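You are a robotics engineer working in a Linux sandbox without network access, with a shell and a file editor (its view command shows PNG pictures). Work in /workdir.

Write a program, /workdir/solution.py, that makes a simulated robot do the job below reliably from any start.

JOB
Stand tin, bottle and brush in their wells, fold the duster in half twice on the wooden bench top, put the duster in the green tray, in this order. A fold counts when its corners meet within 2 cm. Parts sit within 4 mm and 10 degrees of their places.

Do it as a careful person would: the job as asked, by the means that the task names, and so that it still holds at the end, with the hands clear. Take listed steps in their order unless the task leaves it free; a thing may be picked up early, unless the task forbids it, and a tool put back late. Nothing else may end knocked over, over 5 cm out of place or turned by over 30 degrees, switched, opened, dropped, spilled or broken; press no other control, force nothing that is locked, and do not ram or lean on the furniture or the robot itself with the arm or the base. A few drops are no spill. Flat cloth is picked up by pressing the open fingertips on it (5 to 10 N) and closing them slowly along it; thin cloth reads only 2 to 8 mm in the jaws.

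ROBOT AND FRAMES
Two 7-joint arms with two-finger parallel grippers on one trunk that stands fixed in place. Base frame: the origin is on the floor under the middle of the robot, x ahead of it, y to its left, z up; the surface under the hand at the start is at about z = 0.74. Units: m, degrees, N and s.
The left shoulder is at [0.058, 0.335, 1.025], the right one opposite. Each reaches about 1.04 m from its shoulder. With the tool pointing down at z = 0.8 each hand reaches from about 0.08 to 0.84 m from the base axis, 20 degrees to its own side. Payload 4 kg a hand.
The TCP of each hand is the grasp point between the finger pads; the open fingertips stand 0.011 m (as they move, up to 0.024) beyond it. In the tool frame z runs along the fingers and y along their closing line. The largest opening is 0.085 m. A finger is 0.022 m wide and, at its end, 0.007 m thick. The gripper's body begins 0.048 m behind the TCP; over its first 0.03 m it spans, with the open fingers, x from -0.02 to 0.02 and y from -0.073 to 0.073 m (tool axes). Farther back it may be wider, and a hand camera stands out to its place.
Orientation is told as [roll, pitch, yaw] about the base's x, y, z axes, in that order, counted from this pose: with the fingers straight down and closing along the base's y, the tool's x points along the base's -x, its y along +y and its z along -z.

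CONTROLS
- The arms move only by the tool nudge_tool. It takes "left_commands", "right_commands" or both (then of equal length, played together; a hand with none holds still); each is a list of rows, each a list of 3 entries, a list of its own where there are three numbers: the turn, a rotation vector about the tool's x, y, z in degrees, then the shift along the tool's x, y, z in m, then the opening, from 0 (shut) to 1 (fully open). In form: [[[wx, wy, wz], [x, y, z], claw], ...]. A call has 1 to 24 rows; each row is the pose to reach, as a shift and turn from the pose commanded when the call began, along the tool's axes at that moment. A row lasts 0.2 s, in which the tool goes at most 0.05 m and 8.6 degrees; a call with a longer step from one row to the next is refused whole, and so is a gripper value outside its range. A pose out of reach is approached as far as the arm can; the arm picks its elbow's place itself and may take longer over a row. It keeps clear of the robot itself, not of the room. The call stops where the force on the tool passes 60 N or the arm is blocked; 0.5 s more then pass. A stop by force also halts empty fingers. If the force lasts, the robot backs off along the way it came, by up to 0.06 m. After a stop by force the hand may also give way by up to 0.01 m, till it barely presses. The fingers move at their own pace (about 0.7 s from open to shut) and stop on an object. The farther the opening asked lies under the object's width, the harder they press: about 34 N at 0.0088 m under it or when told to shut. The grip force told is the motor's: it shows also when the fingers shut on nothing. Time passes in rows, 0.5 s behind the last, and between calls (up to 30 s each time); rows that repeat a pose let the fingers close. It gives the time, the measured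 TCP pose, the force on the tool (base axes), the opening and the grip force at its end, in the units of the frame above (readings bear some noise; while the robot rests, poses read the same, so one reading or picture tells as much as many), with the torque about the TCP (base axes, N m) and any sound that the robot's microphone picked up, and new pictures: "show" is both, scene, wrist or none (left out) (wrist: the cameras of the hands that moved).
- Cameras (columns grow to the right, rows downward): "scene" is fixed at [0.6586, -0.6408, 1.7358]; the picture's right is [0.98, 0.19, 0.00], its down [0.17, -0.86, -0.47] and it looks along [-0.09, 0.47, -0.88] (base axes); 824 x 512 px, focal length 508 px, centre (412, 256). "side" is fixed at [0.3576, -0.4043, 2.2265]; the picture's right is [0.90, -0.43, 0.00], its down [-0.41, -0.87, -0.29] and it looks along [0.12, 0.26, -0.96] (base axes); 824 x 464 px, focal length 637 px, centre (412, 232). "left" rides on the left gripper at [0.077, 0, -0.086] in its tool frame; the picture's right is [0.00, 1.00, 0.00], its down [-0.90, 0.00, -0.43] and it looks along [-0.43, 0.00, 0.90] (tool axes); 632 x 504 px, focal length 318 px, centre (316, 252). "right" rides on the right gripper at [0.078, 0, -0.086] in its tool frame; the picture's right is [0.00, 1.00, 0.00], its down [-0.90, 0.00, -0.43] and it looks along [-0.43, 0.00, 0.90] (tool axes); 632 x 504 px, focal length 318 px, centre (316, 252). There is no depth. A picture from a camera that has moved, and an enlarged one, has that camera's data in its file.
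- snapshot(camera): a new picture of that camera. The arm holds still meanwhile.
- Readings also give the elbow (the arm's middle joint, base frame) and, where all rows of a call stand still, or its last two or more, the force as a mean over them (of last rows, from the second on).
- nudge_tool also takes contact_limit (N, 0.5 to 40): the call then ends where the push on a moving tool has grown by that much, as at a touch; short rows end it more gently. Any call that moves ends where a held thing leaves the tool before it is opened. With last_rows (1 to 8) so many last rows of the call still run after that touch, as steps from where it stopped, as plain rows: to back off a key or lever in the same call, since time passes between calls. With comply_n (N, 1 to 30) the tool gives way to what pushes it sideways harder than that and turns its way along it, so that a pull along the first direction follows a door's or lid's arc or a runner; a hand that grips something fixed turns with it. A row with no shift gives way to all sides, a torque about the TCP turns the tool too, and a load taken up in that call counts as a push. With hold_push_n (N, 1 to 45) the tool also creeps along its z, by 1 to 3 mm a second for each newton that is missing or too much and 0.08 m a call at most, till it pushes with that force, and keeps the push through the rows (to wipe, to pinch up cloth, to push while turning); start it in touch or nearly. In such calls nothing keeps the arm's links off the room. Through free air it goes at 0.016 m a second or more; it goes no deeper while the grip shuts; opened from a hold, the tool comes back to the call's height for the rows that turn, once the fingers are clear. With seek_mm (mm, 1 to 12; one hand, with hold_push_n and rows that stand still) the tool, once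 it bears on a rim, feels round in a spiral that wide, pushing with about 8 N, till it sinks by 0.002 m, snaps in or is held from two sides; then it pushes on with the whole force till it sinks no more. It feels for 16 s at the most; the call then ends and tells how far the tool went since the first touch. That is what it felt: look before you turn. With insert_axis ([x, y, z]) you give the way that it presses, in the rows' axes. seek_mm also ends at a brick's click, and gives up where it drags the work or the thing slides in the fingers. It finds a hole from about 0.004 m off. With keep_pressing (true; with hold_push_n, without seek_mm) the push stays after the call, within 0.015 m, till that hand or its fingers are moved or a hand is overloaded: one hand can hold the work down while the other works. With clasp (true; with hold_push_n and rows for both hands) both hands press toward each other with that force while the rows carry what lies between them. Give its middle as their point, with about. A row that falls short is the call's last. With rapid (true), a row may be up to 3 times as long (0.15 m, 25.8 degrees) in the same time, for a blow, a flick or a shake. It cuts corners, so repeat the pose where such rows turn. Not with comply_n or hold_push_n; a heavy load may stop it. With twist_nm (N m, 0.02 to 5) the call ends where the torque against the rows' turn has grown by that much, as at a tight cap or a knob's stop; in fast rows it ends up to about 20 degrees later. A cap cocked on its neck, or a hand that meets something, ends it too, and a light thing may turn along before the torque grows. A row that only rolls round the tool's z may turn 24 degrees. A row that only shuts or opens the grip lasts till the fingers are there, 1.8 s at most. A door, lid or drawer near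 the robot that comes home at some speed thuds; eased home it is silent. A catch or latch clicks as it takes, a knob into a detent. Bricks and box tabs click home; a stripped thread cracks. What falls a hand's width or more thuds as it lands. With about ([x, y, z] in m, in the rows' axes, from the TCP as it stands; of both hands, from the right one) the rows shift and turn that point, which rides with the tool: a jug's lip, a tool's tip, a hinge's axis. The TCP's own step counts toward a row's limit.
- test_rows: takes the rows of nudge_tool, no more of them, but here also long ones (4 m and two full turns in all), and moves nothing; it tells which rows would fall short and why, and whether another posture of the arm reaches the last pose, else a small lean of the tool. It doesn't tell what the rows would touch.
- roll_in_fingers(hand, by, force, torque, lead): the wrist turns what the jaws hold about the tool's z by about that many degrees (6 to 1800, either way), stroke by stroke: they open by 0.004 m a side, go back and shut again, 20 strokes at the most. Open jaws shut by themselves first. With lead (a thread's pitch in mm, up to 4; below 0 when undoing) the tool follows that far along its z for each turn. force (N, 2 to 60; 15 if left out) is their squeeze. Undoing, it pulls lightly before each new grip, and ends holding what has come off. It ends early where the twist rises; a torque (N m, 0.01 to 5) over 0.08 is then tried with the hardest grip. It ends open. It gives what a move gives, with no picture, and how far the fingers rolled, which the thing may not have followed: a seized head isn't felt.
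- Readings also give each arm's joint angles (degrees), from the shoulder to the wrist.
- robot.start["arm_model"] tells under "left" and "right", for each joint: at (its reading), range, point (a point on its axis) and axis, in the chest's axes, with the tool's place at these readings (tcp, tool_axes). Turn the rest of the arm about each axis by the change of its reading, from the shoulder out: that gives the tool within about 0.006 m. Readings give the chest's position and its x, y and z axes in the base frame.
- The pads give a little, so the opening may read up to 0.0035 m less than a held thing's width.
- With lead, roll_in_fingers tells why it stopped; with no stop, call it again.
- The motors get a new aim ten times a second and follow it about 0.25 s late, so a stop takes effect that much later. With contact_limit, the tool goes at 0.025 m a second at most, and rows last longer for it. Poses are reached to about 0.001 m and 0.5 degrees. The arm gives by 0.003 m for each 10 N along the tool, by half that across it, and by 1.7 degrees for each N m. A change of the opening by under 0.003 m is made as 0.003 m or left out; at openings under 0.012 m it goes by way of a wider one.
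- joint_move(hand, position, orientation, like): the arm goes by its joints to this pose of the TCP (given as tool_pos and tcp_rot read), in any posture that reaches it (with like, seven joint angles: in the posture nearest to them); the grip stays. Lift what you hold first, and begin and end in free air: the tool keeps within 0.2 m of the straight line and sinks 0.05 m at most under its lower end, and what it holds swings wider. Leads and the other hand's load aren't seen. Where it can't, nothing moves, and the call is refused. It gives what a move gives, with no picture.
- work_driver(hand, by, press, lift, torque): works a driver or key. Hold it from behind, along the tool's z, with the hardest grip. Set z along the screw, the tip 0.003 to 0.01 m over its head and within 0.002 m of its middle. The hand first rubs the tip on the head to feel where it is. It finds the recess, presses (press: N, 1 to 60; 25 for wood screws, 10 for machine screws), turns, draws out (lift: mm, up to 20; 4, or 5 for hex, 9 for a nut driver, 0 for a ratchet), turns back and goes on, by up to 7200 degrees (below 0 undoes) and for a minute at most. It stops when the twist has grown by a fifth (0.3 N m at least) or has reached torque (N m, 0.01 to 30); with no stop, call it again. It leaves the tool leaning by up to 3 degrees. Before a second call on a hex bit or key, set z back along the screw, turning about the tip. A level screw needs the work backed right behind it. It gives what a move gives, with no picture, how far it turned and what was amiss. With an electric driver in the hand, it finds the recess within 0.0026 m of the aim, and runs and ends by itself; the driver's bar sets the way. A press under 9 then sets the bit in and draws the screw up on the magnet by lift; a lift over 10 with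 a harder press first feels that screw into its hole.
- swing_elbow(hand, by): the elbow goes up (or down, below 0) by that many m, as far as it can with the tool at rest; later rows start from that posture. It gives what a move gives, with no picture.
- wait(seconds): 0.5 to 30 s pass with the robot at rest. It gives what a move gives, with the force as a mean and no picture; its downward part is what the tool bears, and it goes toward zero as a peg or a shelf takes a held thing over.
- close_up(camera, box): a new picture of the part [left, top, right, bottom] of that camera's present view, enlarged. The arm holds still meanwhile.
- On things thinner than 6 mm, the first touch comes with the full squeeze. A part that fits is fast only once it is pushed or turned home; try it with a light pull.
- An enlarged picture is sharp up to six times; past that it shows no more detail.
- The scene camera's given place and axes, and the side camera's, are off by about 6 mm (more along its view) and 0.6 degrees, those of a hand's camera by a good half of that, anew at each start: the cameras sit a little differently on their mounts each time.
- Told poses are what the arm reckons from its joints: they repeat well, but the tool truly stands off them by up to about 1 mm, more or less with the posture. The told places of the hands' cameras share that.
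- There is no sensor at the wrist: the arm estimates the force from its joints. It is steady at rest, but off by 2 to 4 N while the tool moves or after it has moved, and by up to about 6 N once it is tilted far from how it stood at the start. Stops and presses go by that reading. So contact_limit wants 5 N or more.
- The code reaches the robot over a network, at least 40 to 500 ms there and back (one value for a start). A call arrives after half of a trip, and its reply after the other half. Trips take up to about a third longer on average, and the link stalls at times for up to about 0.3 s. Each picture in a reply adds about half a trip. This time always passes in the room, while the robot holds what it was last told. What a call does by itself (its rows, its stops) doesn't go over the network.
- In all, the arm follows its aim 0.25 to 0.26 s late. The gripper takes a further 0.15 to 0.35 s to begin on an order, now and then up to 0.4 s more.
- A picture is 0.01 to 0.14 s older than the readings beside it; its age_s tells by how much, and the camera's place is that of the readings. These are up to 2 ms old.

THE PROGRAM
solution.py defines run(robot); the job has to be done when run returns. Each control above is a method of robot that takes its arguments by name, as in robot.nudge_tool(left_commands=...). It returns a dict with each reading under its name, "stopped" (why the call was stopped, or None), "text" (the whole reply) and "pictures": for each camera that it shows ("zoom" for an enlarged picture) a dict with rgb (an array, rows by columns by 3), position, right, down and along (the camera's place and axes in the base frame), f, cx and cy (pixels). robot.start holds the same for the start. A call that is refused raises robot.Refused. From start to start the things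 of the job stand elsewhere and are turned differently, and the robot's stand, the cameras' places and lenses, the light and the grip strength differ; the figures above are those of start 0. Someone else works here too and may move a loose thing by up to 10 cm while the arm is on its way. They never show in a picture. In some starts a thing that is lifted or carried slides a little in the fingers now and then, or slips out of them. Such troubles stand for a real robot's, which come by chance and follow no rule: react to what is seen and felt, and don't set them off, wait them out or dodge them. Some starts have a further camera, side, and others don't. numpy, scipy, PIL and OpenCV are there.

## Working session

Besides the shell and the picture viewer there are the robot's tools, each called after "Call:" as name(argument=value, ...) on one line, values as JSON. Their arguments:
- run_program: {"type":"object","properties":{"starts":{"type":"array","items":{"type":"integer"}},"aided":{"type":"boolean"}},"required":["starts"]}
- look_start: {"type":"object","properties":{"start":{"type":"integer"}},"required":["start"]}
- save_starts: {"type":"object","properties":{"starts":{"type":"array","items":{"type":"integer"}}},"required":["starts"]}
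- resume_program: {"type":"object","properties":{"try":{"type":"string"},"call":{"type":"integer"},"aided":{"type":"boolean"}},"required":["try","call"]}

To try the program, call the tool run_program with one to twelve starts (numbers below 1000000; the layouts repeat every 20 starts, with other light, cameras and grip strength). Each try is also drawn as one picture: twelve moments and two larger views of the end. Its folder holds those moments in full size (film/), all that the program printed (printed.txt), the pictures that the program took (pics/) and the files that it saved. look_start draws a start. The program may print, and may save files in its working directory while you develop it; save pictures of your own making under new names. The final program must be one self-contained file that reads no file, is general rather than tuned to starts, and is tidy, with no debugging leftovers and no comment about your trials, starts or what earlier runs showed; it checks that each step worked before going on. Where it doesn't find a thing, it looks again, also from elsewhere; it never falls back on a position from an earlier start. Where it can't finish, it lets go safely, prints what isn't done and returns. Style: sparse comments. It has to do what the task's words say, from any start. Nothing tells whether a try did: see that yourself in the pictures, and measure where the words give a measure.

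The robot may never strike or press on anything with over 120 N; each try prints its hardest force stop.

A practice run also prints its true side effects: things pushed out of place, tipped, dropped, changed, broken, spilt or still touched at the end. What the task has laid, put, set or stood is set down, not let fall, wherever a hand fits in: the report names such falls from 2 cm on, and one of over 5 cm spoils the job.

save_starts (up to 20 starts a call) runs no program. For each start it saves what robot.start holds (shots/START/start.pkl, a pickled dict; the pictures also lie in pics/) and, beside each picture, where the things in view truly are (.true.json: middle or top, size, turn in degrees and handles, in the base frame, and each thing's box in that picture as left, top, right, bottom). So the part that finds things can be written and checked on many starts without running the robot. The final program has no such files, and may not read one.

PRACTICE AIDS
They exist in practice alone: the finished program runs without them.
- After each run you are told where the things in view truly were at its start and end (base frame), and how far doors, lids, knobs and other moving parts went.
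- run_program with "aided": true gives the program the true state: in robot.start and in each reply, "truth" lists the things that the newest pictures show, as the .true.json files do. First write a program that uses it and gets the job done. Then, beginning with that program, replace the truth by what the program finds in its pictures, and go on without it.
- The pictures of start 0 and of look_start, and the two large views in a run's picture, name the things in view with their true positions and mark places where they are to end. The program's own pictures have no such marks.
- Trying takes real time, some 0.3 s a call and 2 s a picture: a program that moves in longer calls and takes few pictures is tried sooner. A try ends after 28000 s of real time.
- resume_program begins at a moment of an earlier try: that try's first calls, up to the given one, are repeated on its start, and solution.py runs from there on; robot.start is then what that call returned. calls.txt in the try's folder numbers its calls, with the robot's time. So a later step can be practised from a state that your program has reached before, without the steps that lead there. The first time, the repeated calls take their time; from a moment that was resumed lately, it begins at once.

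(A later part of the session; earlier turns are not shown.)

Call:
run_program(starts=[532,533,534,535,536,537,538,539,526,543,545,548], aided=false)

```text
start 532: the program ran to its end; ended at 246 s after 145 calls; force stops 0; side effects: none; picture: runs/065_start532/film.png
truly, at the start (base frame, m): green tray middle [0.578, -0.258, 0.752], turned -11.0 degrees; polish tin middle [0.668, 0.288, 0.758], turned -98.0 degrees; oil bottle middle [0.441, 0.335, 0.789], turned 40.0 degrees; track brush middle [0.632, 0.363, 0.783], turned 88.0 degrees; duster middle [0.549, 0.067, 0.742], its own corners [[0.375, 0.207, 0.741], [0.407, -0.104, 0.741], [0.724, -0.069, 0.742], [0.689, 0.227, 0.741]], 98% lying open; wooden bench top top [0.562, -0.025, 0.74], turned 90.0 degrees; green tray top [0.539, -0.251, 0.744], turned -11.0 degrees; guide block middle [0.545, 0.455, 0.751], turned -90.0 degrees; guide block middle [0.615, 0.455, 0.751], turned -90.0 degrees; sash stile middle [0.615, 0.53, 0.8], turned -180.0 degrees; sash roller middle [0.52, 0.54, 0.758], turned -90.0 degrees; sash stile middle [0.615, 0.615, 0.8], turned -180.0 degrees; sash roller middle [0.52, 0.625, 0.758], turned -90.0 degrees; dust seal middle [0.44, 0.625, 0.752], turned -90.0 degrees
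truly, at the end (base frame, m): green tray middle [0.577, -0.259, 0.752], turned -11.0 degrees; polish tin middle [0.665, -0.339, 0.762], turned -94.0 degrees; oil bottle middle [0.679, -0.269, 0.793], turned 32.0 degrees; track brush middle [0.69, -0.21, 0.787], turned -22.0 degrees; duster middle [0.533, -0.248, 0.747], its own corners [[0.466, -0.163, 0.75], [0.468, -0.166, 0.745], [0.471, -0.161, 0.746], [0.474, -0.161, 0.749]], 27% lying open; wooden bench top top [0.562, -0.025, 0.74], turned 90.0 degrees; green tray top [0.538, -0.252, 0.744], turned -11.0 degrees; dust seal middle [0.44, 0.625, 0.752], turned -90.0 degrees; sash roller middle [0.52, 0.54, 0.758], turned -90.0 degrees; sash roller middle [0.52, 0.625, 0.758], turned -90.0 degrees; guide block middle [0.545, 0.455, 0.751], turned -90.0 degrees; sash stile middle [0.615, 0.53, 0.8], turned -180.0 degrees; sash stile middle [0.615, 0.615, 0.8], turned -180.0 degrees; roller rail middle [0.405, 0.825, 0.762], turned -90.0 degrees; guide block middle [0.615, 0.455, 0.751], turned -90.0 degrees; roller carton middle [0.425, -0.51, 0.75], turned 0.0 degrees
truly, parts that move: brown card box inner wall turns from 90 (shut) to 0 (open) degrees: -0 at the start, -0 to -0 on the way, -0 at the end; brown card box left front ear turns from 90 (shut) to 0 (open) degrees: -0 at the start, -0 to -0 on the way, -0 at the end; brown card box wall top turns from 90 (shut) to 0 (open) degrees: -0 at the start, -0 to -0 on the way, -0 at the end; brown card box right front ear turns from 90 (shut) to 0 (open) degrees: -0 at the start, -0 to -0 on the way, -0 at the end; brown card box front wall turns from 90 (shut) to 0 (open) degrees: -0 at the start, -0 to -0 on the way, -0 at the end; brown card box right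 side turns from 90 (shut) to 0 (open) degrees: 0 at the start, 0 to 0 on the way, 0 at the end

start 533: the program ran to its end; ended at 230 s after 140 calls; force stops 0; side effects: none; picture: runs/065_start533/film.png
truly, at the start (base frame, m): green tray middle [0.567, -0.299, 0.752], turned 78.0 degrees; polish tin middle [0.674, 0.293, 0.758], turned 12.0 degrees; oil bottle middle [0.547, 0.247, 0.79], turned -115.0 degrees; track brush middle [0.611, 0.325, 0.783], turned -131.0 degrees; duster middle [0.528, 0.087, 0.742], its own corners [[0.355, 0.224, 0.741], [0.388, -0.082, 0.741], [0.701, -0.049, 0.742], [0.669, 0.243, 0.741]], 96% lying open; wooden bench top top [0.562, -0.025, 0.74], turned 90.0 degrees; green tray top [0.559, -0.338, 0.744], turned 78.0 degrees; guide block middle [0.545, 0.455, 0.751], turned -90.0 degrees; guide block middle [0.615, 0.455, 0.751], turned -90.0 degrees; sash stile middle [0.615, 0.53, 0.8], turned -180.0 degrees; sash roller middle [0.52, 0.54, 0.758], turned -90.0 degrees
truly, at the end (base frame, m): green tray middle [0.567, -0.299, 0.752], turned 78.0 degrees; polish tin middle [0.649, -0.212, 0.762], turned -97.0 degrees; oil bottle middle [0.577, -0.197, 0.793], turned -133.0 degrees; track brush middle [0.519, -0.185, 0.787], turned -128.0 degrees; duster middle [0.559, -0.332, 0.748], its own corners [[0.464, -0.387, 0.75], [0.472, -0.386, 0.745], [0.464, -0.381, 0.746], [0.464, -0.378, 0.749]], 27% lying open; wooden bench top top [0.562, -0.025, 0.74], turned 90.0 degrees; green tray top [0.559, -0.338, 0.744], turned 78.0 degrees; sash roller middle [0.52, 0.54, 0.758], turned -90.0 degrees; guide block middle [0.545, 0.455, 0.751], turned -90.0 degrees; sash stile middle [0.615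, 0.53, 0.8], turned -180.0 degrees; sash stile middle [0.615, 0.615, 0.8], turned -180.0 degrees; guide block middle [0.615, 0.455, 0.751], turned -90.0 degrees; rivet carton middle [0.56, -0.51, 0.748], turned 0.0 degrees; roller carton middle [0.425, -0.51, 0.75], turned 0.0 degrees
truly, parts that move: brown card box right front ear turns from 90 (shut) to 0 (open) degrees: -0 at the start, -0 to -0 on the way, -0 at the end; brown card box inner wall turns from 90 (shut) to 0 (open) degrees: -0 at the start, -0 to -0 on the way, -0 at the end; brown card box wall top turns from 90 (shut) to 0 (open) degrees: -0 at the start, -0 to -0 on the way, -0 at the end; brown card box front wall turns from 90 (shut) to 0 (open) degrees: -0 at the start, -0 to -0 on the way, -0 at the end; brown card box right side turns from 90 (shut) to 0 (open) degrees: 0 at the start, 0 to 0 on the way, 0 at the end; brown card box left front ear turns from 90 (shut) to 0 (open) degrees: -0 at the start, -0 to -0 on the way, -0 at the end

start 534: the program ran to its end; ended at 230 s after 146 calls; force stops 0; side effects: none; picture: runs/065_start534/film.png
truly, at the start (base frame, m): green tray middle [0.497, -0.319, 0.752], turned 3.0 degrees; polish tin middle [0.57, 0.221, 0.758], turned 159.0 degrees; oil bottle middle [0.461, 0.24, 0.789], turned 170.0 degrees; track brush middle [0.637, 0.117, 0.783], turned 143.0 degrees; duster middle [0.42, 0.019, 0.742], its own corners [[0.246, 0.159, 0.741], [0.277, -0.152, 0.741], [0.594, -0.118, 0.742], [0.56, 0.178, 0.741]], 98% lying open; wooden bench top top [0.462, -0.075, 0.74], turned 90.0 degrees; green tray top [0.457, -0.321, 0.744], turned 3.0 degrees; guide block middle [0.515, 0.405, 0.751], turned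 -90.0 degrees; guide block middle [0.445, 0.405, 0.751], turned -90.0 degrees; sash stile middle [0.515, 0.48, 0.8], turned -180.0 degrees; rivet carton middle [0.46, -0.56, 0.748], turned 0.0 degrees; sash roller middle [0.42, 0.49, 0.758], turned -90.0 degrees; roller carton middle [0.325, -0.56, 0.75], turned 0.0 degrees
truly, at the end (base frame, m): green tray middle [0.496, -0.318, 0.752], turned 4.0 degrees; polish tin middle [0.601, -0.373, 0.762], turned 169.0 degrees; oil bottle middle [0.597, -0.301, 0.793], turned 170.0 degrees; track brush middle [0.593, -0.241, 0.787], turned 90.0 degrees; duster middle [0.454, -0.317, 0.747], its own corners [[0.372, -0.246, 0.75], [0.373, -0.251, 0.745], [0.375, -0.245, 0.746], [0.38, -0.244, 0.749]], 26% lying open; wooden bench top top [0.462, -0.075, 0.74], turned 90.0 degrees; green tray top [0.456, -0.321, 0.744], turned 4.0 degrees; dust seal middle [0.34, 0.575, 0.752], turned -90.0 degrees; sash roller middle [0.42, 0.575, 0.758], turned -90.0 degrees; sash roller middle [0.42, 0.49, 0.758], turned -90.0 degrees; sash stile middle [0.515, 0.565, 0.8], turned -180.0 degrees; sash stile middle [0.515, 0.48, 0.8], turned -180.0 degrees; guide block middle [0.445, 0.405, 0.751], turned -90.0 degrees; roller rail middle [0.305, 0.775, 0.762], turned -90.0 degrees; guide block middle [0.515, 0.405, 0.751], turned -90.0 degrees; rivet carton middle [0.46, -0.56, 0.748], turned 0.0 degrees
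truly, parts that move: brown card box inner wall turns from 90 (shut) to 0 (open) degrees: -0 at the start, -0 to -0 on the way, -0 at the end; brown card box wall top turns from 90 (shut) to 0 (open) degrees: -0 at the start, -0 to -0 on the way, -0 at the end; brown card box right front ear turns from 90 (shut) to 0 (open) degrees: -0 at the start, -0 to -0 on the way, -0 at the end; brown card box front wall turns from 90 (shut) to 0 (open) degrees: -0 at the start, -0 to -0 on the way, -0 at the end; brown card box left front ear turns from 90 (shut) to 0 (open) degrees: -0 at the start, -0 to -0 on the way, -0 at the end; brown card box right side turns from 90 (shut) to 0 (open) degrees: 0 at the start, 0 to 0 on the way, 0 at the end

start 535: the program ran to its end; ended at 242 s after 138 calls; force stops 0; side effects: none; picture: runs/065_start535/film.png
truly, at the start (base frame, m): green tray middle [0.416, -0.207, 0.752], turned 16.0 degrees; polish tin middle [0.652, 0.248, 0.758], turned -96.0 degrees; oil bottle middle [0.379, 0.351, 0.789], turned 154.0 degrees; track brush middle [0.467, 0.287, 0.783], turned -165.0 degrees; duster middle [0.416, 0.105, 0.742], its own corners [[0.233, 0.234, 0.741], [0.285, -0.075, 0.741], [0.599, -0.02, 0.742], [0.545, 0.273, 0.741]], 98% lying open; wooden bench top top [0.462, 0.025, 0.74], turned 90.0 degrees; green tray top [0.377, -0.218, 0.744], turned 16.0 degrees; guide block middle [0.515, 0.505, 0.751], turned -90.0 degrees; guide block middle [0.445, 0.505, 0.751], turned -90.0 degrees; sash stile middle [0.515, 0.58, 0.8], turned -180.0 degrees; sash roller middle [0.42, 0.59, 0.758], turned -90.0 degrees; sash stile middle [0.515, 0.665, 0.8], turned -180.0 degrees; sash roller middle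 [0.42, 0.675, 0.758], turned -90.0 degrees
truly, at the end (base frame, m): green tray middle [0.416, -0.207, 0.752], turned 16.0 degrees; polish tin middle [0.532, -0.238, 0.762], turned -119.0 degrees; oil bottle middle [0.511, -0.168, 0.793], turned 158.0 degrees; track brush middle [0.494, -0.113, 0.787], turned -135.0 degrees; duster middle [0.375, -0.212, 0.747], its own corners [[0.281, -0.157, 0.75], [0.284, -0.161, 0.745], [0.285, -0.154, 0.746], [0.288, -0.153, 0.749]], 27% lying open; wooden bench top top [0.462, 0.025, 0.74], turned 90.0 degrees; green tray top [0.377, -0.219, 0.744], turned 16.0 degrees; sash roller middle [0.42, 0.59, 0.758], turned -90.0 degrees; sash stile middle [0.515, 0.58, 0.8], turned -180.0 degrees; guide block middle [0.445, 0.505, 0.751], turned -90.0 degrees; dust seal middle [0.34, 0.675, 0.752], turned -90.0 degrees; sash roller middle [0.42, 0.675, 0.758], turned -90.0 degrees; sash stile middle [0.515, 0.665, 0.8], turned -180.0 degrees; guide block middle [0.515, 0.505, 0.751], turned -90.0 degrees; roller rail middle [0.305, 0.875, 0.762], turned -90.0 degrees; roller carton middle [0.325, -0.46, 0.75], turned 0.0 degrees
truly, parts that move: brown card box inner wall turns from 90 (shut) to 0 (open) degrees: -0 at the start, -0 to -0 on the way, -0 at the end; brown card box right front ear turns from 90 (shut) to 0 (open) degrees: -0 at the start, -0 to -0 on the way, -0 at the end; brown card box wall top turns from 90 (shut) to 0 (open) degrees: -0 at the start, -0 to -0 on the way, -0 at the end; brown card box front wall turns from 90 (shut) to 0 (open) degrees: -0 at the start, -0 to -0 on the way, -0 at the end; brown card box right side turns from 90 (shut) to 0 (open) degrees: 0 at the start, 0 to 0 on the way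, 0 at the end; brown card box left front ear turns from 90 (shut) to 0 (open) degrees: -0 at the start, -0 to -0 on the way, -0 at the end

start 536: the program ran to its end; ended at 262 s after 131 calls; force stops 0; side effects: none; picture: runs/065_start536/film.png
truly, at the start (base frame, m): green tray middle [0.56, -0.395, 0.752], turned -7.0 degrees; polish tin middle [0.482, 0.17, 0.758], turned 33.0 degrees; oil bottle middle [0.736, -0.04, 0.789], turned -109.0 degrees; track brush middle [0.69, 0.156, 0.783], turned -106.0 degrees; duster middle [0.515, -0.06, 0.742], its own corners [[0.331, 0.067, 0.741], [0.386, -0.241, 0.741], [0.699, -0.183, 0.742], [0.643, 0.11, 0.741]], 98% lying open; wooden bench top top [0.562, -0.125, 0.74], turned 90.0 degrees; green tray top [0.521, -0.39, 0.744], turned -7.0 degrees; rivet carton middle [0.56, -0.61, 0.748], turned 0.0 degrees; roller carton middle [0.425, -0.61, 0.75], turned 0.0 degrees; guide block middle [0.545, 0.355, 0.751], turned -90.0 degrees; guide block middle [0.615, 0.355, 0.751], turned -90.0 degrees; sash stile middle [0.615, 0.43, 0.8], turned -180.0 degrees; sash roller middle [0.52, 0.44, 0.758], turned -90.0 degrees
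truly, at the end (base frame, m): green tray middle [0.56, -0.395, 0.752], turned -7.0 degrees; polish tin middle [0.655, -0.467, 0.762], turned 31.0 degrees; oil bottle middle [0.663, -0.396, 0.793], turned -109.0 degrees; track brush middle [0.67, -0.336, 0.787], turned 166.0 degrees; duster middle [0.519, -0.387, 0.748], its own corners [[0.449, -0.304, 0.75], [0.453, -0.305, 0.745], [0.458, -0.299, 0.746], [0.461, -0.3, 0.749]], 26% lying open; wooden bench top top [0.562, -0.125, 0.74], turned 90.0 degrees; green tray top [0.521, -0.39, 0.744], turned -7.0 degrees; dust seal middle [0.44, 0.525, 0.752], turned -90.0 degrees; roller rail middle [0.405, 0.725, 0.762], turned -90.0 degrees; sash roller middle [0.52, 0.525, 0.758], turned -90.0 degrees; sash roller middle [0.52, 0.44, 0.758], turned -90.0 degrees; sash stile middle [0.615, 0.515, 0.8], turned -180.0 degrees; sash stile middle [0.615, 0.43, 0.8], turned -180.0 degrees; guide block middle [0.545, 0.355, 0.751], turned -90.0 degrees; roller carton middle [0.425, -0.61, 0.75], turned 0.0 degrees; rivet carton middle [0.56, -0.61, 0.748], turned 0.0 degrees
truly, parts that move: brown card box inner wall turns from 90 (shut) to 0 (open) degrees: -0 at the start, -0 to -0 on the way, -0 at the end; brown card box wall top turns from 90 (shut) to 0 (open) degrees: -0 at the start, -0 to -0 on the way, -0 at the end; brown card box left front ear turns from 90 (shut) to 0 (open) degrees: -0 at the start, -0 to -0 on the way, -0 at the end; brown card box right front ear turns from 90 (shut) to 0 (open) degrees: -0 at the start, -0 to -0 on the way, -0 at the end; brown card box front wall turns from 90 (shut) to 0 (open) degrees: -0 at the start, -0 to -0 on the way, -0 at the end; brown card box right side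 turns from 90 (shut) to 0 (open) degrees: 0 at the start, 0 to 0 on the way, 0 at the end

start 537: the program ran to its end; ended at 244 s after 142 calls; force stops 0; side effects: none; picture: runs/065_start537/film.png
truly, at the start (base frame, m): green tray middle [0.533, -0.279, 0.752], turned -21.0 degrees; polish tin middle [0.543, 0.279, 0.758], turned 126.0 degrees; oil bottle middle [0.742, 0.243, 0.789], turned -64.0 degrees; track brush middle [0.638, 0.269, 0.783], turned 138.0 degrees; duster middle [0.54, 0.06, 0.742], its own corners [[0.365, 0.199, 0.741], [0.398, -0.111, 0.741], [0.715, -0.076, 0.742], [0.679, 0.22, 0.741]], 98% lying open; wooden bench top top [0.562, -0.025, 0.74], turned 90.0 degrees; green tray top [0.496, -0.264, 0.744], turned -21.0 degrees; guide block middle [0.545, 0.455, 0.751], turned -90.0 degrees; guide block middle [0.615, 0.455, 0.751], turned -90.0 degrees; roller carton middle [0.425, -0.51, 0.75], turned 0.0 degrees; rivet carton middle [0.56, -0.51, 0.748], turned 0.0 degrees; sash stile middle [0.615, 0.53, 0.8], turned -180.0 degrees; sash roller middle [0.52, 0.54, 0.758], turned -90.0 degrees
truly, at the end (base frame, m): green tray middle [0.533, -0.278, 0.752], turned -21.0 degrees; polish tin middle [0.605, -0.372, 0.762], turned 131.0 degrees; oil bottle middle [0.632, -0.305, 0.793], turned -61.0 degrees; track brush middle [0.654, -0.25, 0.787], turned 20.0 degrees; duster middle [0.492, -0.258, 0.747], its own corners [[0.442, -0.162, 0.75], [0.448, -0.163, 0.745], [0.451, -0.159, 0.747], [0.455, -0.161, 0.749]], 27% lying open; wooden bench top top [0.562, -0.025, 0.74], turned 90.0 degrees; green tray top [0.495, -0.264, 0.744], turned -21.0 degrees; sash roller middle [0.52, 0.54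, 0.758], turned -90.0 degrees; sash roller middle [0.52, 0.625, 0.758], turned -90.0 degrees; guide block middle [0.545, 0.455, 0.751], turned -90.0 degrees; sash stile middle [0.615, 0.53, 0.8], turned -180.0 degrees; sash stile middle [0.615, 0.615, 0.8], turned -180.0 degrees; guide block middle [0.615, 0.455, 0.751], turned -90.0 degrees; roller carton middle [0.425, -0.51, 0.75], turned 0.0 degrees; rivet carton middle [0.56, -0.51, 0.748], turned 0.0 degrees
truly, parts that move: brown card box inner wall turns from 90 (shut) to 0 (open) degrees: -0 at the start, -0 to -0 on the way, -0 at the end; brown card box wall top turns from 90 (shut) to 0 (open) degrees: -0 at the start, -0 to -0 on the way, -0 at the end; brown card box left front ear turns from 90 (shut) to 0 (open) degrees: -0 at the start, -0 to -0 on the way, -0 at the end; brown card box front wall turns from 90 (shut) to 0 (open) degrees: -0 at the start, -0 to -0 on the way, -0 at the end; brown card box right front ear turns from 90 (shut) to 0 (open) degrees: -0 at the start, -0 to -0 on the way, -0 at the end

start 538: the program ran to its end; ended at 250 s after 133 calls; force stops 0; side effects: none; picture: runs/065_start538/film.png
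truly, at the start (base frame, m): green tray middle [0.589, -0.331, 0.752], turned 150.0 degrees; polish tin middle [0.755, 0.189, 0.758], turned -116.0 degrees; oil bottle middle [0.536, 0.246, 0.789], turned -117.0 degrees; track brush middle [0.731, 0.028, 0.783], turned -98.0 degrees; duster middle [0.54, 0.01, 0.742], its own corners [[0.365, 0.149, 0.741], [0.398, -0.161, 0.741], [0.715, -0.126, 0.742], [0.679, 0.17, 0.741]], 98% lying open; wooden bench top top [0.562, -0.075, 0.74], turned 90.0 degrees; green tray top [0.624, -0.351, 0.744], turned 150.0 degrees; guide block middle [0.545, 0.405, 0.751], turned -90.0 degrees; guide block middle [0.615, 0.405, 0.751], turned -90.0 degrees
truly, at the end (base frame, m): green tray middle [0.59, -0.333, 0.752], turned 150.0 degrees; polish tin middle [0.532, -0.229, 0.762], turned -142.0 degrees; oil bottle middle [0.497, -0.291, 0.793], turned -113.0 degrees; track brush middle [0.467, -0.344, 0.787], turned -69.0 degrees; duster middle [0.622, -0.346, 0.747], its own corners [[0.591, -0.243, 0.75], [0.593, -0.245, 0.745], [0.597, -0.241, 0.746], [0.599, -0.243, 0.749]], 27% lying open; wooden bench top top [0.562, -0.075, 0.74], turned 90.0 degrees; green tray top [0.625, -0.353, 0.744], turned 150.0 degrees; dust seal middle [0.44, 0.575, 0.752], turned -90.0 degrees; sash roller middle [0.52, 0.575, 0.758], turned -90.0 degrees; sash roller middle [0.52, 0.49, 0.758], turned -90.0 degrees; roller rail middle [0.405, 0.775, 0.762], turned -90.0 degrees; sash stile middle [0.615, 0.565, 0.8], turned -180.0 degrees; sash stile middle [0.615, 0.48, 0.8], turned -180.0 degrees; guide block middle [0.545, 0.405, 0.751], turned -90.0 degrees; rivet carton middle [0.56, -0.56, 0.748], turned 0.0 degrees; guide block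 middle [0.615, 0.405, 0.751], turned -90.0 degrees
truly, parts that move: brown card box inner wall turns from 90 (shut) to 0 (open) degrees: -0 at the start, -0 to -0 on the way, -0 at the end; brown card box right front ear turns from 90 (shut) to 0 (open) degrees: -0 at the start, -0 to -0 on the way, -0 at the end; brown card box wall top turns from 90 (shut) to 0 (open) degrees: -0 at the start, -0 to -0 on the way, -0 at the end; brown card box front wall turns from 90 (shut) to 0 (open) degrees: -0 at the start, -0 to -0 on the way, -0 at the end; brown card box right side turns from 90 (shut) to 0 (open) degrees: 0 at the start, 0 to 0 on the way, 0 at the end; brown card box left front ear turns from 90 (shut) to 0 (open) degrees: -0 at the start, -0 to -0 on the way, -0 at the end

start 539: the program ran to its end; ended at 299 s after 181 calls; force stops 0; side effects: none; picture: runs/065_start539/film.png
truly, at the start (base frame, m): green tray middle [0.517, -0.289, 0.752], turned 8.0 degrees; polish tin middle [0.737, 0.274, 0.758], turned -163.0 degrees; oil bottle middle [0.587, 0.302, 0.789], turned 70.0 degrees; track brush middle [0.746, 0.182, 0.783], turned 177.0 degrees; duster middle [0.524, 0.049, 0.742], its own corners [[0.355, 0.195, 0.741], [0.376, -0.117, 0.741], [0.694, -0.093, 0.742], [0.669, 0.204, 0.741]], 98% lying open; wooden bench top top [0.562, -0.025, 0.74], turned 90.0 degrees; green tray top [0.478, -0.295, 0.744], turned 8.0 degrees; guide block middle [0.545, 0.455, 0.751], turned -90.0 degrees; guide block middle [0.615, 0.455, 0.751], turned -90.0 degrees; sash stile middle [0.615, 0.53, 0.8], turned -180.0 degrees; sash roller middle [0.52, 0.54, 0.758], turned -90.0 degrees; rivet carton middle [0.56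, -0.51, 0.748], turned 0.0 degrees; roller carton middle [0.425, -0.51, 0.75], turned 0.0 degrees
truly, at the end (base frame, m): green tray middle [0.518, -0.289, 0.752], turned 8.0 degrees; polish tin middle [0.629, -0.336, 0.762], turned 166.0 degrees; oil bottle middle [0.617, -0.263, 0.793], turned 69.0 degrees; track brush middle [0.609, -0.205, 0.787], turned 106.0 degrees; duster middle [0.477, -0.292, 0.747], its own corners [[0.391, -0.225, 0.75], [0.394, -0.229, 0.745], [0.396, -0.222, 0.746], [0.399, -0.221, 0.749]], 27% lying open; wooden bench top top [0.562, -0.025, 0.74], turned 90.0 degrees; green tray top [0.478, -0.294, 0.744], turned 8.0 degrees; dust seal middle [0.44, 0.625, 0.752], turned -90.0 degrees; sash roller middle [0.52, 0.54, 0.758], turned -90.0 degrees; sash roller middle [0.52, 0.625, 0.758], turned -90.0 degrees; guide block middle [0.545, 0.455, 0.751], turned -90.0 degrees; sash stile middle [0.615, 0.53, 0.8], turned -180.0 degrees; sash stile middle [0.615, 0.615, 0.8], turned -180.0 degrees; roller rail middle [0.405, 0.825, 0.762], turned -90.0 degrees; guide block middle [0.615, 0.455, 0.751], turned -90.0 degrees; roller carton middle [0.425, -0.51, 0.75], turned 0.0 degrees
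truly, parts that move: brown card box right front ear turns from 90 (shut) to 0 (open) degrees: -0 at the start, -0 to -0 on the way, -0 at the end; brown card box inner wall turns from 90 (shut) to 0 (open) degrees: -0 at the start, -0 to -0 on the way, -0 at the end; brown card box wall top turns from 90 (shut) to 0 (open) degrees: -0 at the start, -0 to -0 on the way, -0 at the end; brown card box front wall turns from 90 (shut) to 0 (open) degrees: -0 at the start, -0 to -0 on the way, -0 at the end; brown card box left front ear turns from 90 (shut) to 0 (open) degrees: -0 at the start, -0 to -0 on the way, -0 at the end

start 526: the program ran to its end; ended at 229 s after 134 calls; force stops 0; side effects: none; picture: runs/065_start526/film.png
truly, at the start (base frame, m): green tray middle [0.604, -0.266, 0.752], turned 81.0 degrees; polish tin middle [0.722, 0.236, 0.758], turned 105.0 degrees; oil bottle middle [0.44, 0.272, 0.789], turned -83.0 degrees; track brush middle [0.608, 0.289, 0.783], turned 14.0 degrees; duster middle [0.54, 0.06, 0.742], its own corners [[0.365, 0.199, 0.741], [0.398, -0.111, 0.741], [0.715, -0.076, 0.742], [0.679, 0.22, 0.741]], 98% lying open; wooden bench top top [0.562, -0.025, 0.74], turned 90.0 degrees; green tray top [0.598, -0.306, 0.744], turned 81.0 degrees; guide block middle [0.545, 0.455, 0.751], turned -90.0 degrees; guide block middle [0.615, 0.455, 0.751], turned -90.0 degrees; sash stile middle [0.615, 0.53, 0.8], turned -180.0 degrees; roller carton middle [0.425, -0.51, 0.75], turned 0.0 degrees; rivet carton middle [0.56, -0.51, 0.748], turned 0.0 degrees; sash roller middle [0.52, 0.54, 0.758], turned -90.0 degrees
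truly, at the end (base frame, m): green tray middle [0.604, -0.266, 0.752], turned 81.0 degrees; polish tin middle [0.681, -0.176, 0.762], turned 107.0 degrees; oil bottle middle [0.611, -0.163, 0.793], turned -104.0 degrees; track brush middle [0.552, -0.154, 0.787], turned 13.0 degrees; duster middle [0.597, -0.301, 0.747], its own corners [[0.505, -0.36, 0.75], [0.513, -0.36, 0.745], [0.505, -0.355, 0.747], [0.504, -0.352, 0.749]], 26% lying open; wooden bench top top [0.562, -0.025, 0.74], turned 90.0 degrees; green tray top [0.597, -0.305, 0.744], turned 81.0 degrees; sash roller middle [0.52, 0.54, 0.758], turned -90.0 degrees; sash roller middle [0.52, 0.625, 0.758], turned -90.0 degrees; guide block middle [0.545, 0.455, 0.751], turned -90.0 degrees; sash stile middle [0.615, 0.53, 0.8], turned -180.0 degrees; sash stile middle [0.615, 0.615, 0.8], turned -180.0 degrees; roller rail middle [0.405, 0.825, 0.762], turned -90.0 degrees; guide block middle [0.615, 0.455, 0.751], turned -90.0 degrees; rivet carton middle [0.56, -0.51, 0.748], turned 0.0 degrees; roller carton middle [0.425, -0.51, 0.75], turned 0.0 degrees
truly, parts that move: brown card box inner wall turns from 90 (shut) to 0 (open) degrees: -0 at the start, -0 to -0 on the way, -0 at the end; brown card box right front ear turns from 90 (shut) to 0 (open) degrees: -0 at the start, -0 to -0 on the way, -0 at the end; brown card box wall top turns from 90 (shut) to 0 (open) degrees: -0 at the start, -0 to -0 on the way, -0 at the end; brown card box front wall turns from 90 (shut) to 0 (open) degrees: -0 at the start, -0 to -0 on the way, -0 at the end; brown card box right side turns from 90 (shut) to 0 (open) degrees: 0 at the start, 0 to 0 on the way, 0 at the end

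start 543: the program ran to its end; ended at 297 s after 145 calls; force stops 0; side effects: none; picture: runs/065_start543/film.png
truly, at the start (base frame, m): green tray middle [0.577, -0.295, 0.752], turned -12.0 degrees; polish tin middle [0.646, 0.282, 0.758], turned -115.0 degrees; oil bottle middle [0.731, 0.179, 0.789], turned 66.0 degrees; track brush middle [0.555, 0.29, 0.783], turned -34.0 degrees; duster middle [0.511, 0.077, 0.742], its own corners [[0.344, 0.225, 0.741], [0.361, -0.087, 0.741], [0.679, -0.067, 0.742], [0.658, 0.23, 0.741]], 98% lying open; wooden bench top top [0.562, -0.025, 0.74], turned 90.0 degrees; green tray top [0.538, -0.286, 0.744], turned -12.0 degrees; guide block middle [0.545, 0.455, 0.751], turned -90.0 degrees; guide block middle [0.615, 0.455, 0.751], turned -90.0 degrees; sash stile middle [0.615, 0.53, 0.8], turned -180.0 degrees; sash roller middle [0.52, 0.54, 0.758], turned -90.0 degrees; roller carton middle [0.425, -0.51, 0.75], turned 0.0 degrees; rivet carton middle [0.56, -0.51, 0.748], turned 0.0 degrees
truly, at the end (base frame, m): green tray middle [0.576, -0.295, 0.752], turned -12.0 degrees; polish tin middle [0.663, -0.376, 0.762], turned -160.0 degrees; oil bottle middle [0.678, -0.305, 0.793], turned 62.0 degrees; track brush middle [0.691, -0.246, 0.787], turned -145.0 degrees; duster middle [0.534, -0.284, 0.747], its own corners [[0.476, -0.193, 0.75], [0.479, -0.195, 0.745], [0.481, -0.191, 0.746], [0.484, -0.192, 0.749]], 27% lying open; wooden bench top top [0.562, -0.025, 0.74], turned 90.0 degrees; green tray top [0.537, -0.287, 0.744], turned -12.0 degrees; sash roller middle [0.52, 0.54, 0.758], turned -90.0 degrees; sash roller middle [0.52, 0.625, 0.758], turned -90.0 degrees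; guide block middle [0.545, 0.455, 0.751], turned -90.0 degrees; sash stile middle [0.615, 0.53, 0.8], turned -180.0 degrees; sash stile middle [0.615, 0.615, 0.8], turned -180.0 degrees; guide block middle [0.615, 0.455, 0.751], turned -90.0 degrees; roller carton middle [0.425, -0.51, 0.75], turned 0.0 degrees; rivet carton middle [0.56, -0.51, 0.748], turned 0.0 degrees
truly, parts that move: brown card box inner wall turns from 90 (shut) to 0 (open) degrees: -0 at the start, -0 to -0 on the way, -0 at the end; brown card box left front ear turns from 90 (shut) to 0 (open) degrees: -0 at the start, -0 to -0 on the way, -0 at the end; brown card box wall top turns from 90 (shut) to 0 (open) degrees: -0 at the start, -0 to -0 on the way, -0 at the end; brown card box front wall turns from 90 (shut) to 0 (open) degrees: -0 at the start, -0 to -0 on the way, -0 at the end

start 545: the program ran to its end; ended at 374 s after 172 calls; force stops 0; side effects: none; picture: runs/065_start545/film.png
truly, at the start (base frame, m): green tray middle [0.556, -0.174, 0.752], turned -87.0 degrees; polish tin middle [0.538, 0.387, 0.759], turned 87.0 degrees; oil bottle middle [0.659, 0.427, 0.789], turned 164.0 degrees; track brush middle [0.648, 0.346, 0.783], turned -78.0 degrees; duster middle [0.447, 0.208, 0.742], its own corners [[0.263, 0.335, 0.741], [0.317, 0.027, 0.741], [0.631, 0.085, 0.742], [0.577, 0.377, 0.741]], 98% lying open; wooden bench top top [0.461, 0.075, 0.74], turned 90.0 degrees; green tray top [0.554, -0.134, 0.744], turned -87.0 degrees; guide block middle [0.515, 0.555, 0.751], turned -90.0 degrees; sash stile middle [0.515, 0.63, 0.8], turned -180.0 degrees; guide block middle [0.445, 0.555, 0.751], turned -90.0 degrees; sash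 roller middle [0.42, 0.64, 0.758], turned -90.0 degrees; sash stile middle [0.515, 0.715, 0.8], turned -180.0 degrees; sash roller middle [0.42, 0.725, 0.758], turned -90.0 degrees
truly, at the end (base frame, m): green tray middle [0.555, -0.174, 0.752], turned -87.0 degrees; polish tin middle [0.498, -0.278, 0.762], turned 86.0 degrees; oil bottle middle [0.57, -0.276, 0.793], turned 161.0 degrees; track brush middle [0.63, -0.272, 0.787], turned 134.0 degrees; duster middle [0.549, -0.125, 0.748], its own corners [[0.463, -0.057, 0.75], [0.468, -0.059, 0.745], [0.468, -0.054, 0.746], [0.472, -0.053, 0.749]], 26% lying open; wooden bench top top [0.461, 0.075, 0.74], turned 90.0 degrees; green tray top [0.553, -0.134, 0.744], turned -87.0 degrees; guide block middle [0.445, 0.555, 0.751], turned -90.0 degrees; sash roller middle [0.42, 0.64, 0.758], turned -90.0 degrees; sash stile middle [0.515, 0.63, 0.8], turned -180.0 degrees; dust seal middle [0.34, 0.725, 0.752], turned -90.0 degrees; guide block middle [0.515, 0.555, 0.751], turned -90.0 degrees; sash roller middle [0.42, 0.725, 0.758], turned -90.0 degrees; sash stile middle [0.515, 0.715, 0.8], turned -180.0 degrees; rivet carton middle [0.46, -0.41, 0.748], turned 0.0 degrees
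truly, parts that move: brown card box inner wall turns from 90 (shut) to 0 (open) degrees: -0 at the start, -0 to -0 on the way, -0 at the end

start 548: the program ran to its end; ended at 252 s after 155 calls; force stops 0; side effects: none; picture: runs/065_start548/film.png
truly, at the start (base frame, m): green tray middle [0.442, -0.254, 0.752], turned 33.0 degrees; polish tin middle [0.623, 0.298, 0.758], turned -136.0 degrees; oil bottle middle [0.293, 0.291, 0.789], turned 13.0 degrees; track brush middle [0.432, 0.289, 0.783], turned -174.0 degrees; duster middle [0.44, 0.11, 0.742], its own corners [[0.265, 0.249, 0.741], [0.298, -0.061, 0.741], [0.615, -0.026, 0.742], [0.58, 0.269, 0.741]], 98% lying open; wooden bench top top [0.461, 0.025, 0.74], turned 90.0 degrees; green tray top [0.408, -0.276, 0.744], turned 33.0 degrees; guide block middle [0.445, 0.505, 0.751], turned -90.0 degrees; guide block middle [0.515, 0.505, 0.751], turned -90.0 degrees; sash stile middle [0.515, 0.58, 0.8], turned -180.0 degrees; sash roller middle [0.42, 0.59, 0.758], turned -90.0 degrees; rivet carton middle [0.46, -0.46, 0.748], turned 0.0 degrees
truly, at the end (base frame, m): green tray middle [0.444, -0.254, 0.752], turned 33.0 degrees; polish tin middle [0.564, -0.252, 0.762], turned -137.0 degrees; oil bottle middle [0.526, -0.191, 0.793], turned 16.0 degrees; track brush middle [0.493, -0.141, 0.787], turned -78.0 degrees; duster middle [0.409, -0.278, 0.747], its own corners [[0.304, -0.25, 0.749], [0.307, -0.255, 0.745], [0.306, -0.248, 0.746], [0.309, -0.246, 0.749]], 27% lying open; wooden bench top top [0.461, 0.025, 0.74], turned 90.0 degrees; green tray top [0.41, -0.276, 0.744], turned 33.0 degrees; sash roller middle [0.42, 0.59, 0.758], turned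 -90.0 degrees; sash stile middle [0.515, 0.58, 0.8], turned -180.0 degrees; guide block middle [0.445, 0.505, 0.751], turned -90.0 degrees; dust seal middle [0.34, 0.675, 0.752], turned -90.0 degrees; sash roller middle [0.42, 0.675, 0.758], turned -90.0 degrees; sash stile middle [0.515, 0.665, 0.8], turned -180.0 degrees; guide block middle [0.515, 0.505, 0.751], turned -90.0 degrees; roller carton middle [0.325, -0.46, 0.75], turned 0.0 degrees; rivet carton middle [0.46, -0.46, 0.748], turned 0.0 degrees
truly, parts that move: brown card box inner wall turns from 90 (shut) to 0 (open) degrees: -0 at the start, -0 to -0 on the way, -0 at the end
```

```bash
cd /workdir && cmp solution.py v/final_b.py && echo same && wc solution.py && ls runs | tail -15 && for s in 539 545 548; do echo == $s; cat runs/065_start$s/printed.txt; wc -l runs/065_start$s/calls.txt; done
```

```text
same
 1378  8243 68600 solution.py
064_start515
064_start516
064_start517
065_start526
065_start532
065_start533
065_start534
065_start535
065_start536
065_start537
065_start538
065_start539
065_start543
065_start545
065_start548
== 539
181 runs/065_start539/calls.txt
== 545
172 runs/065_start545/calls.txt
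== 548
155 runs/065_start548/calls.txt
```

View /workdir/runs/065_start539/film.png

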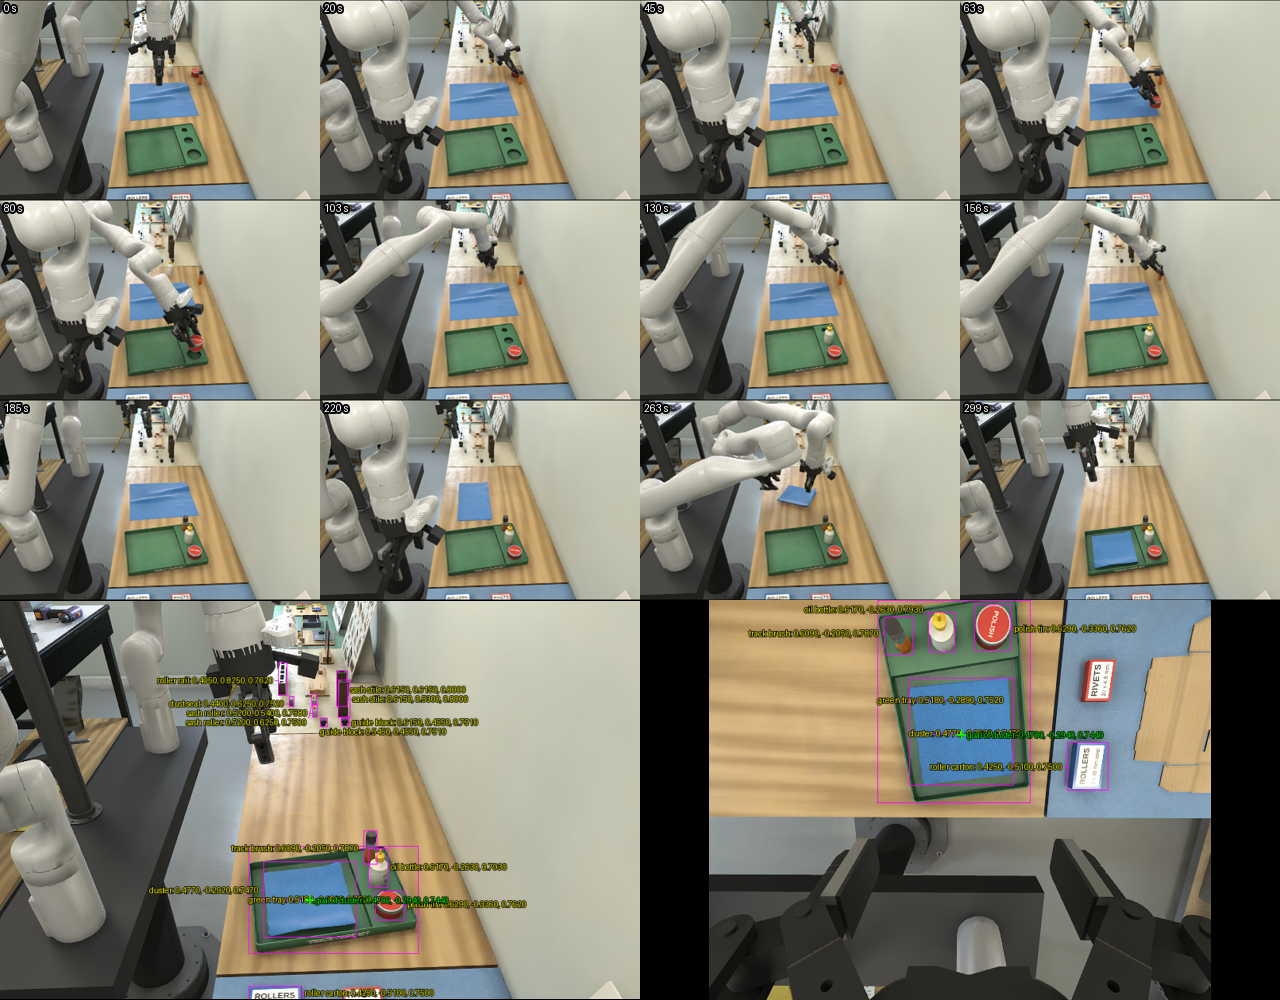

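```bash
cd /workdir && ls runs/065_start539; head -50 runs/065_start539/calls.txt | cut -c1-220; for s in 526 532 533 534 535 536 537 538 539 543 545 548; do echo $s $(wc -l < runs/065_start$s/calls.txt) $(tail -1 runs/065_start$s/calls.txt | cut -c1-60); done
```

```text
calls.txt
film
film.png
pics
printed.txt
solution.py
1 5.7 s nudge_tool
2 6.8 s nudge_tool
3 6.9 s snapshot
4 7.2 s snapshot
5 14.2 s nudge_tool
6 14.4 s snapshot
7 15.7 s nudge_tool
8 15.9 s snapshot
9 17.8 s nudge_tool
10 20.3 s nudge_tool
11 21.5 s nudge_tool
12 22.9 s nudge_tool
13 24.7 s nudge_tool
14 25.8 s nudge_tool
15 26.9 s nudge_tool
16 27.1 s snapshot
17 34.4 s nudge_tool
18 35.6 s nudge_tool
19 35.8 s snapshot
20 37.9 s nudge_tool
21 38.0 s snapshot
22 39.3 s nudge_tool
23 44.8 s nudge_tool
24 46.1 s nudge_tool
25 46.3 s snapshot
26 47.7 s nudge_tool
27 47.8 s snapshot
28 49.4 s nudge_tool
29 52.0 s nudge_tool
30 53.1 s nudge_tool
31 54.3 s nudge_tool
32 55.4 s nudge_tool
33 56.6 s nudge_tool
34 57.8 s nudge_tool
35 58.9 s nudge_tool
36 60.0 s nudge_tool
37 61.0 s nudge_tool
38 62.1 s nudge_tool
39 63.1 s nudge_tool
40 64.2 s nudge_tool
41 65.2 s nudge_tool
42 66.5 s nudge_tool
43 67.7 s nudge_tool
44 68.7 s nudge_tool
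45 68.9 s snapshot
46 72.1 s nudge_tool
47 72.3 s snapshot
48 74.3 s nudge_tool
49 76.1 s nudge_tool
50 77.1 s nudge_tool
526 134 134 228.8 s snapshot
532 145 145 246.3 s snapshot
533 140 140 230.3 s snapshot
534 146 146 229.5 s snapshot
535 138 138 241.6 s snapshot
536 131 131 261.5 s snapshot
537 142 142 243.7 s snapshot
538 133 133 250.0 s snapshot
539 181 181 298.9 s snapshot
543 145 145 297.1 s snapshot
545 172 172 373.1 s snapshot
548 155 155 251.7 s snapshot
```

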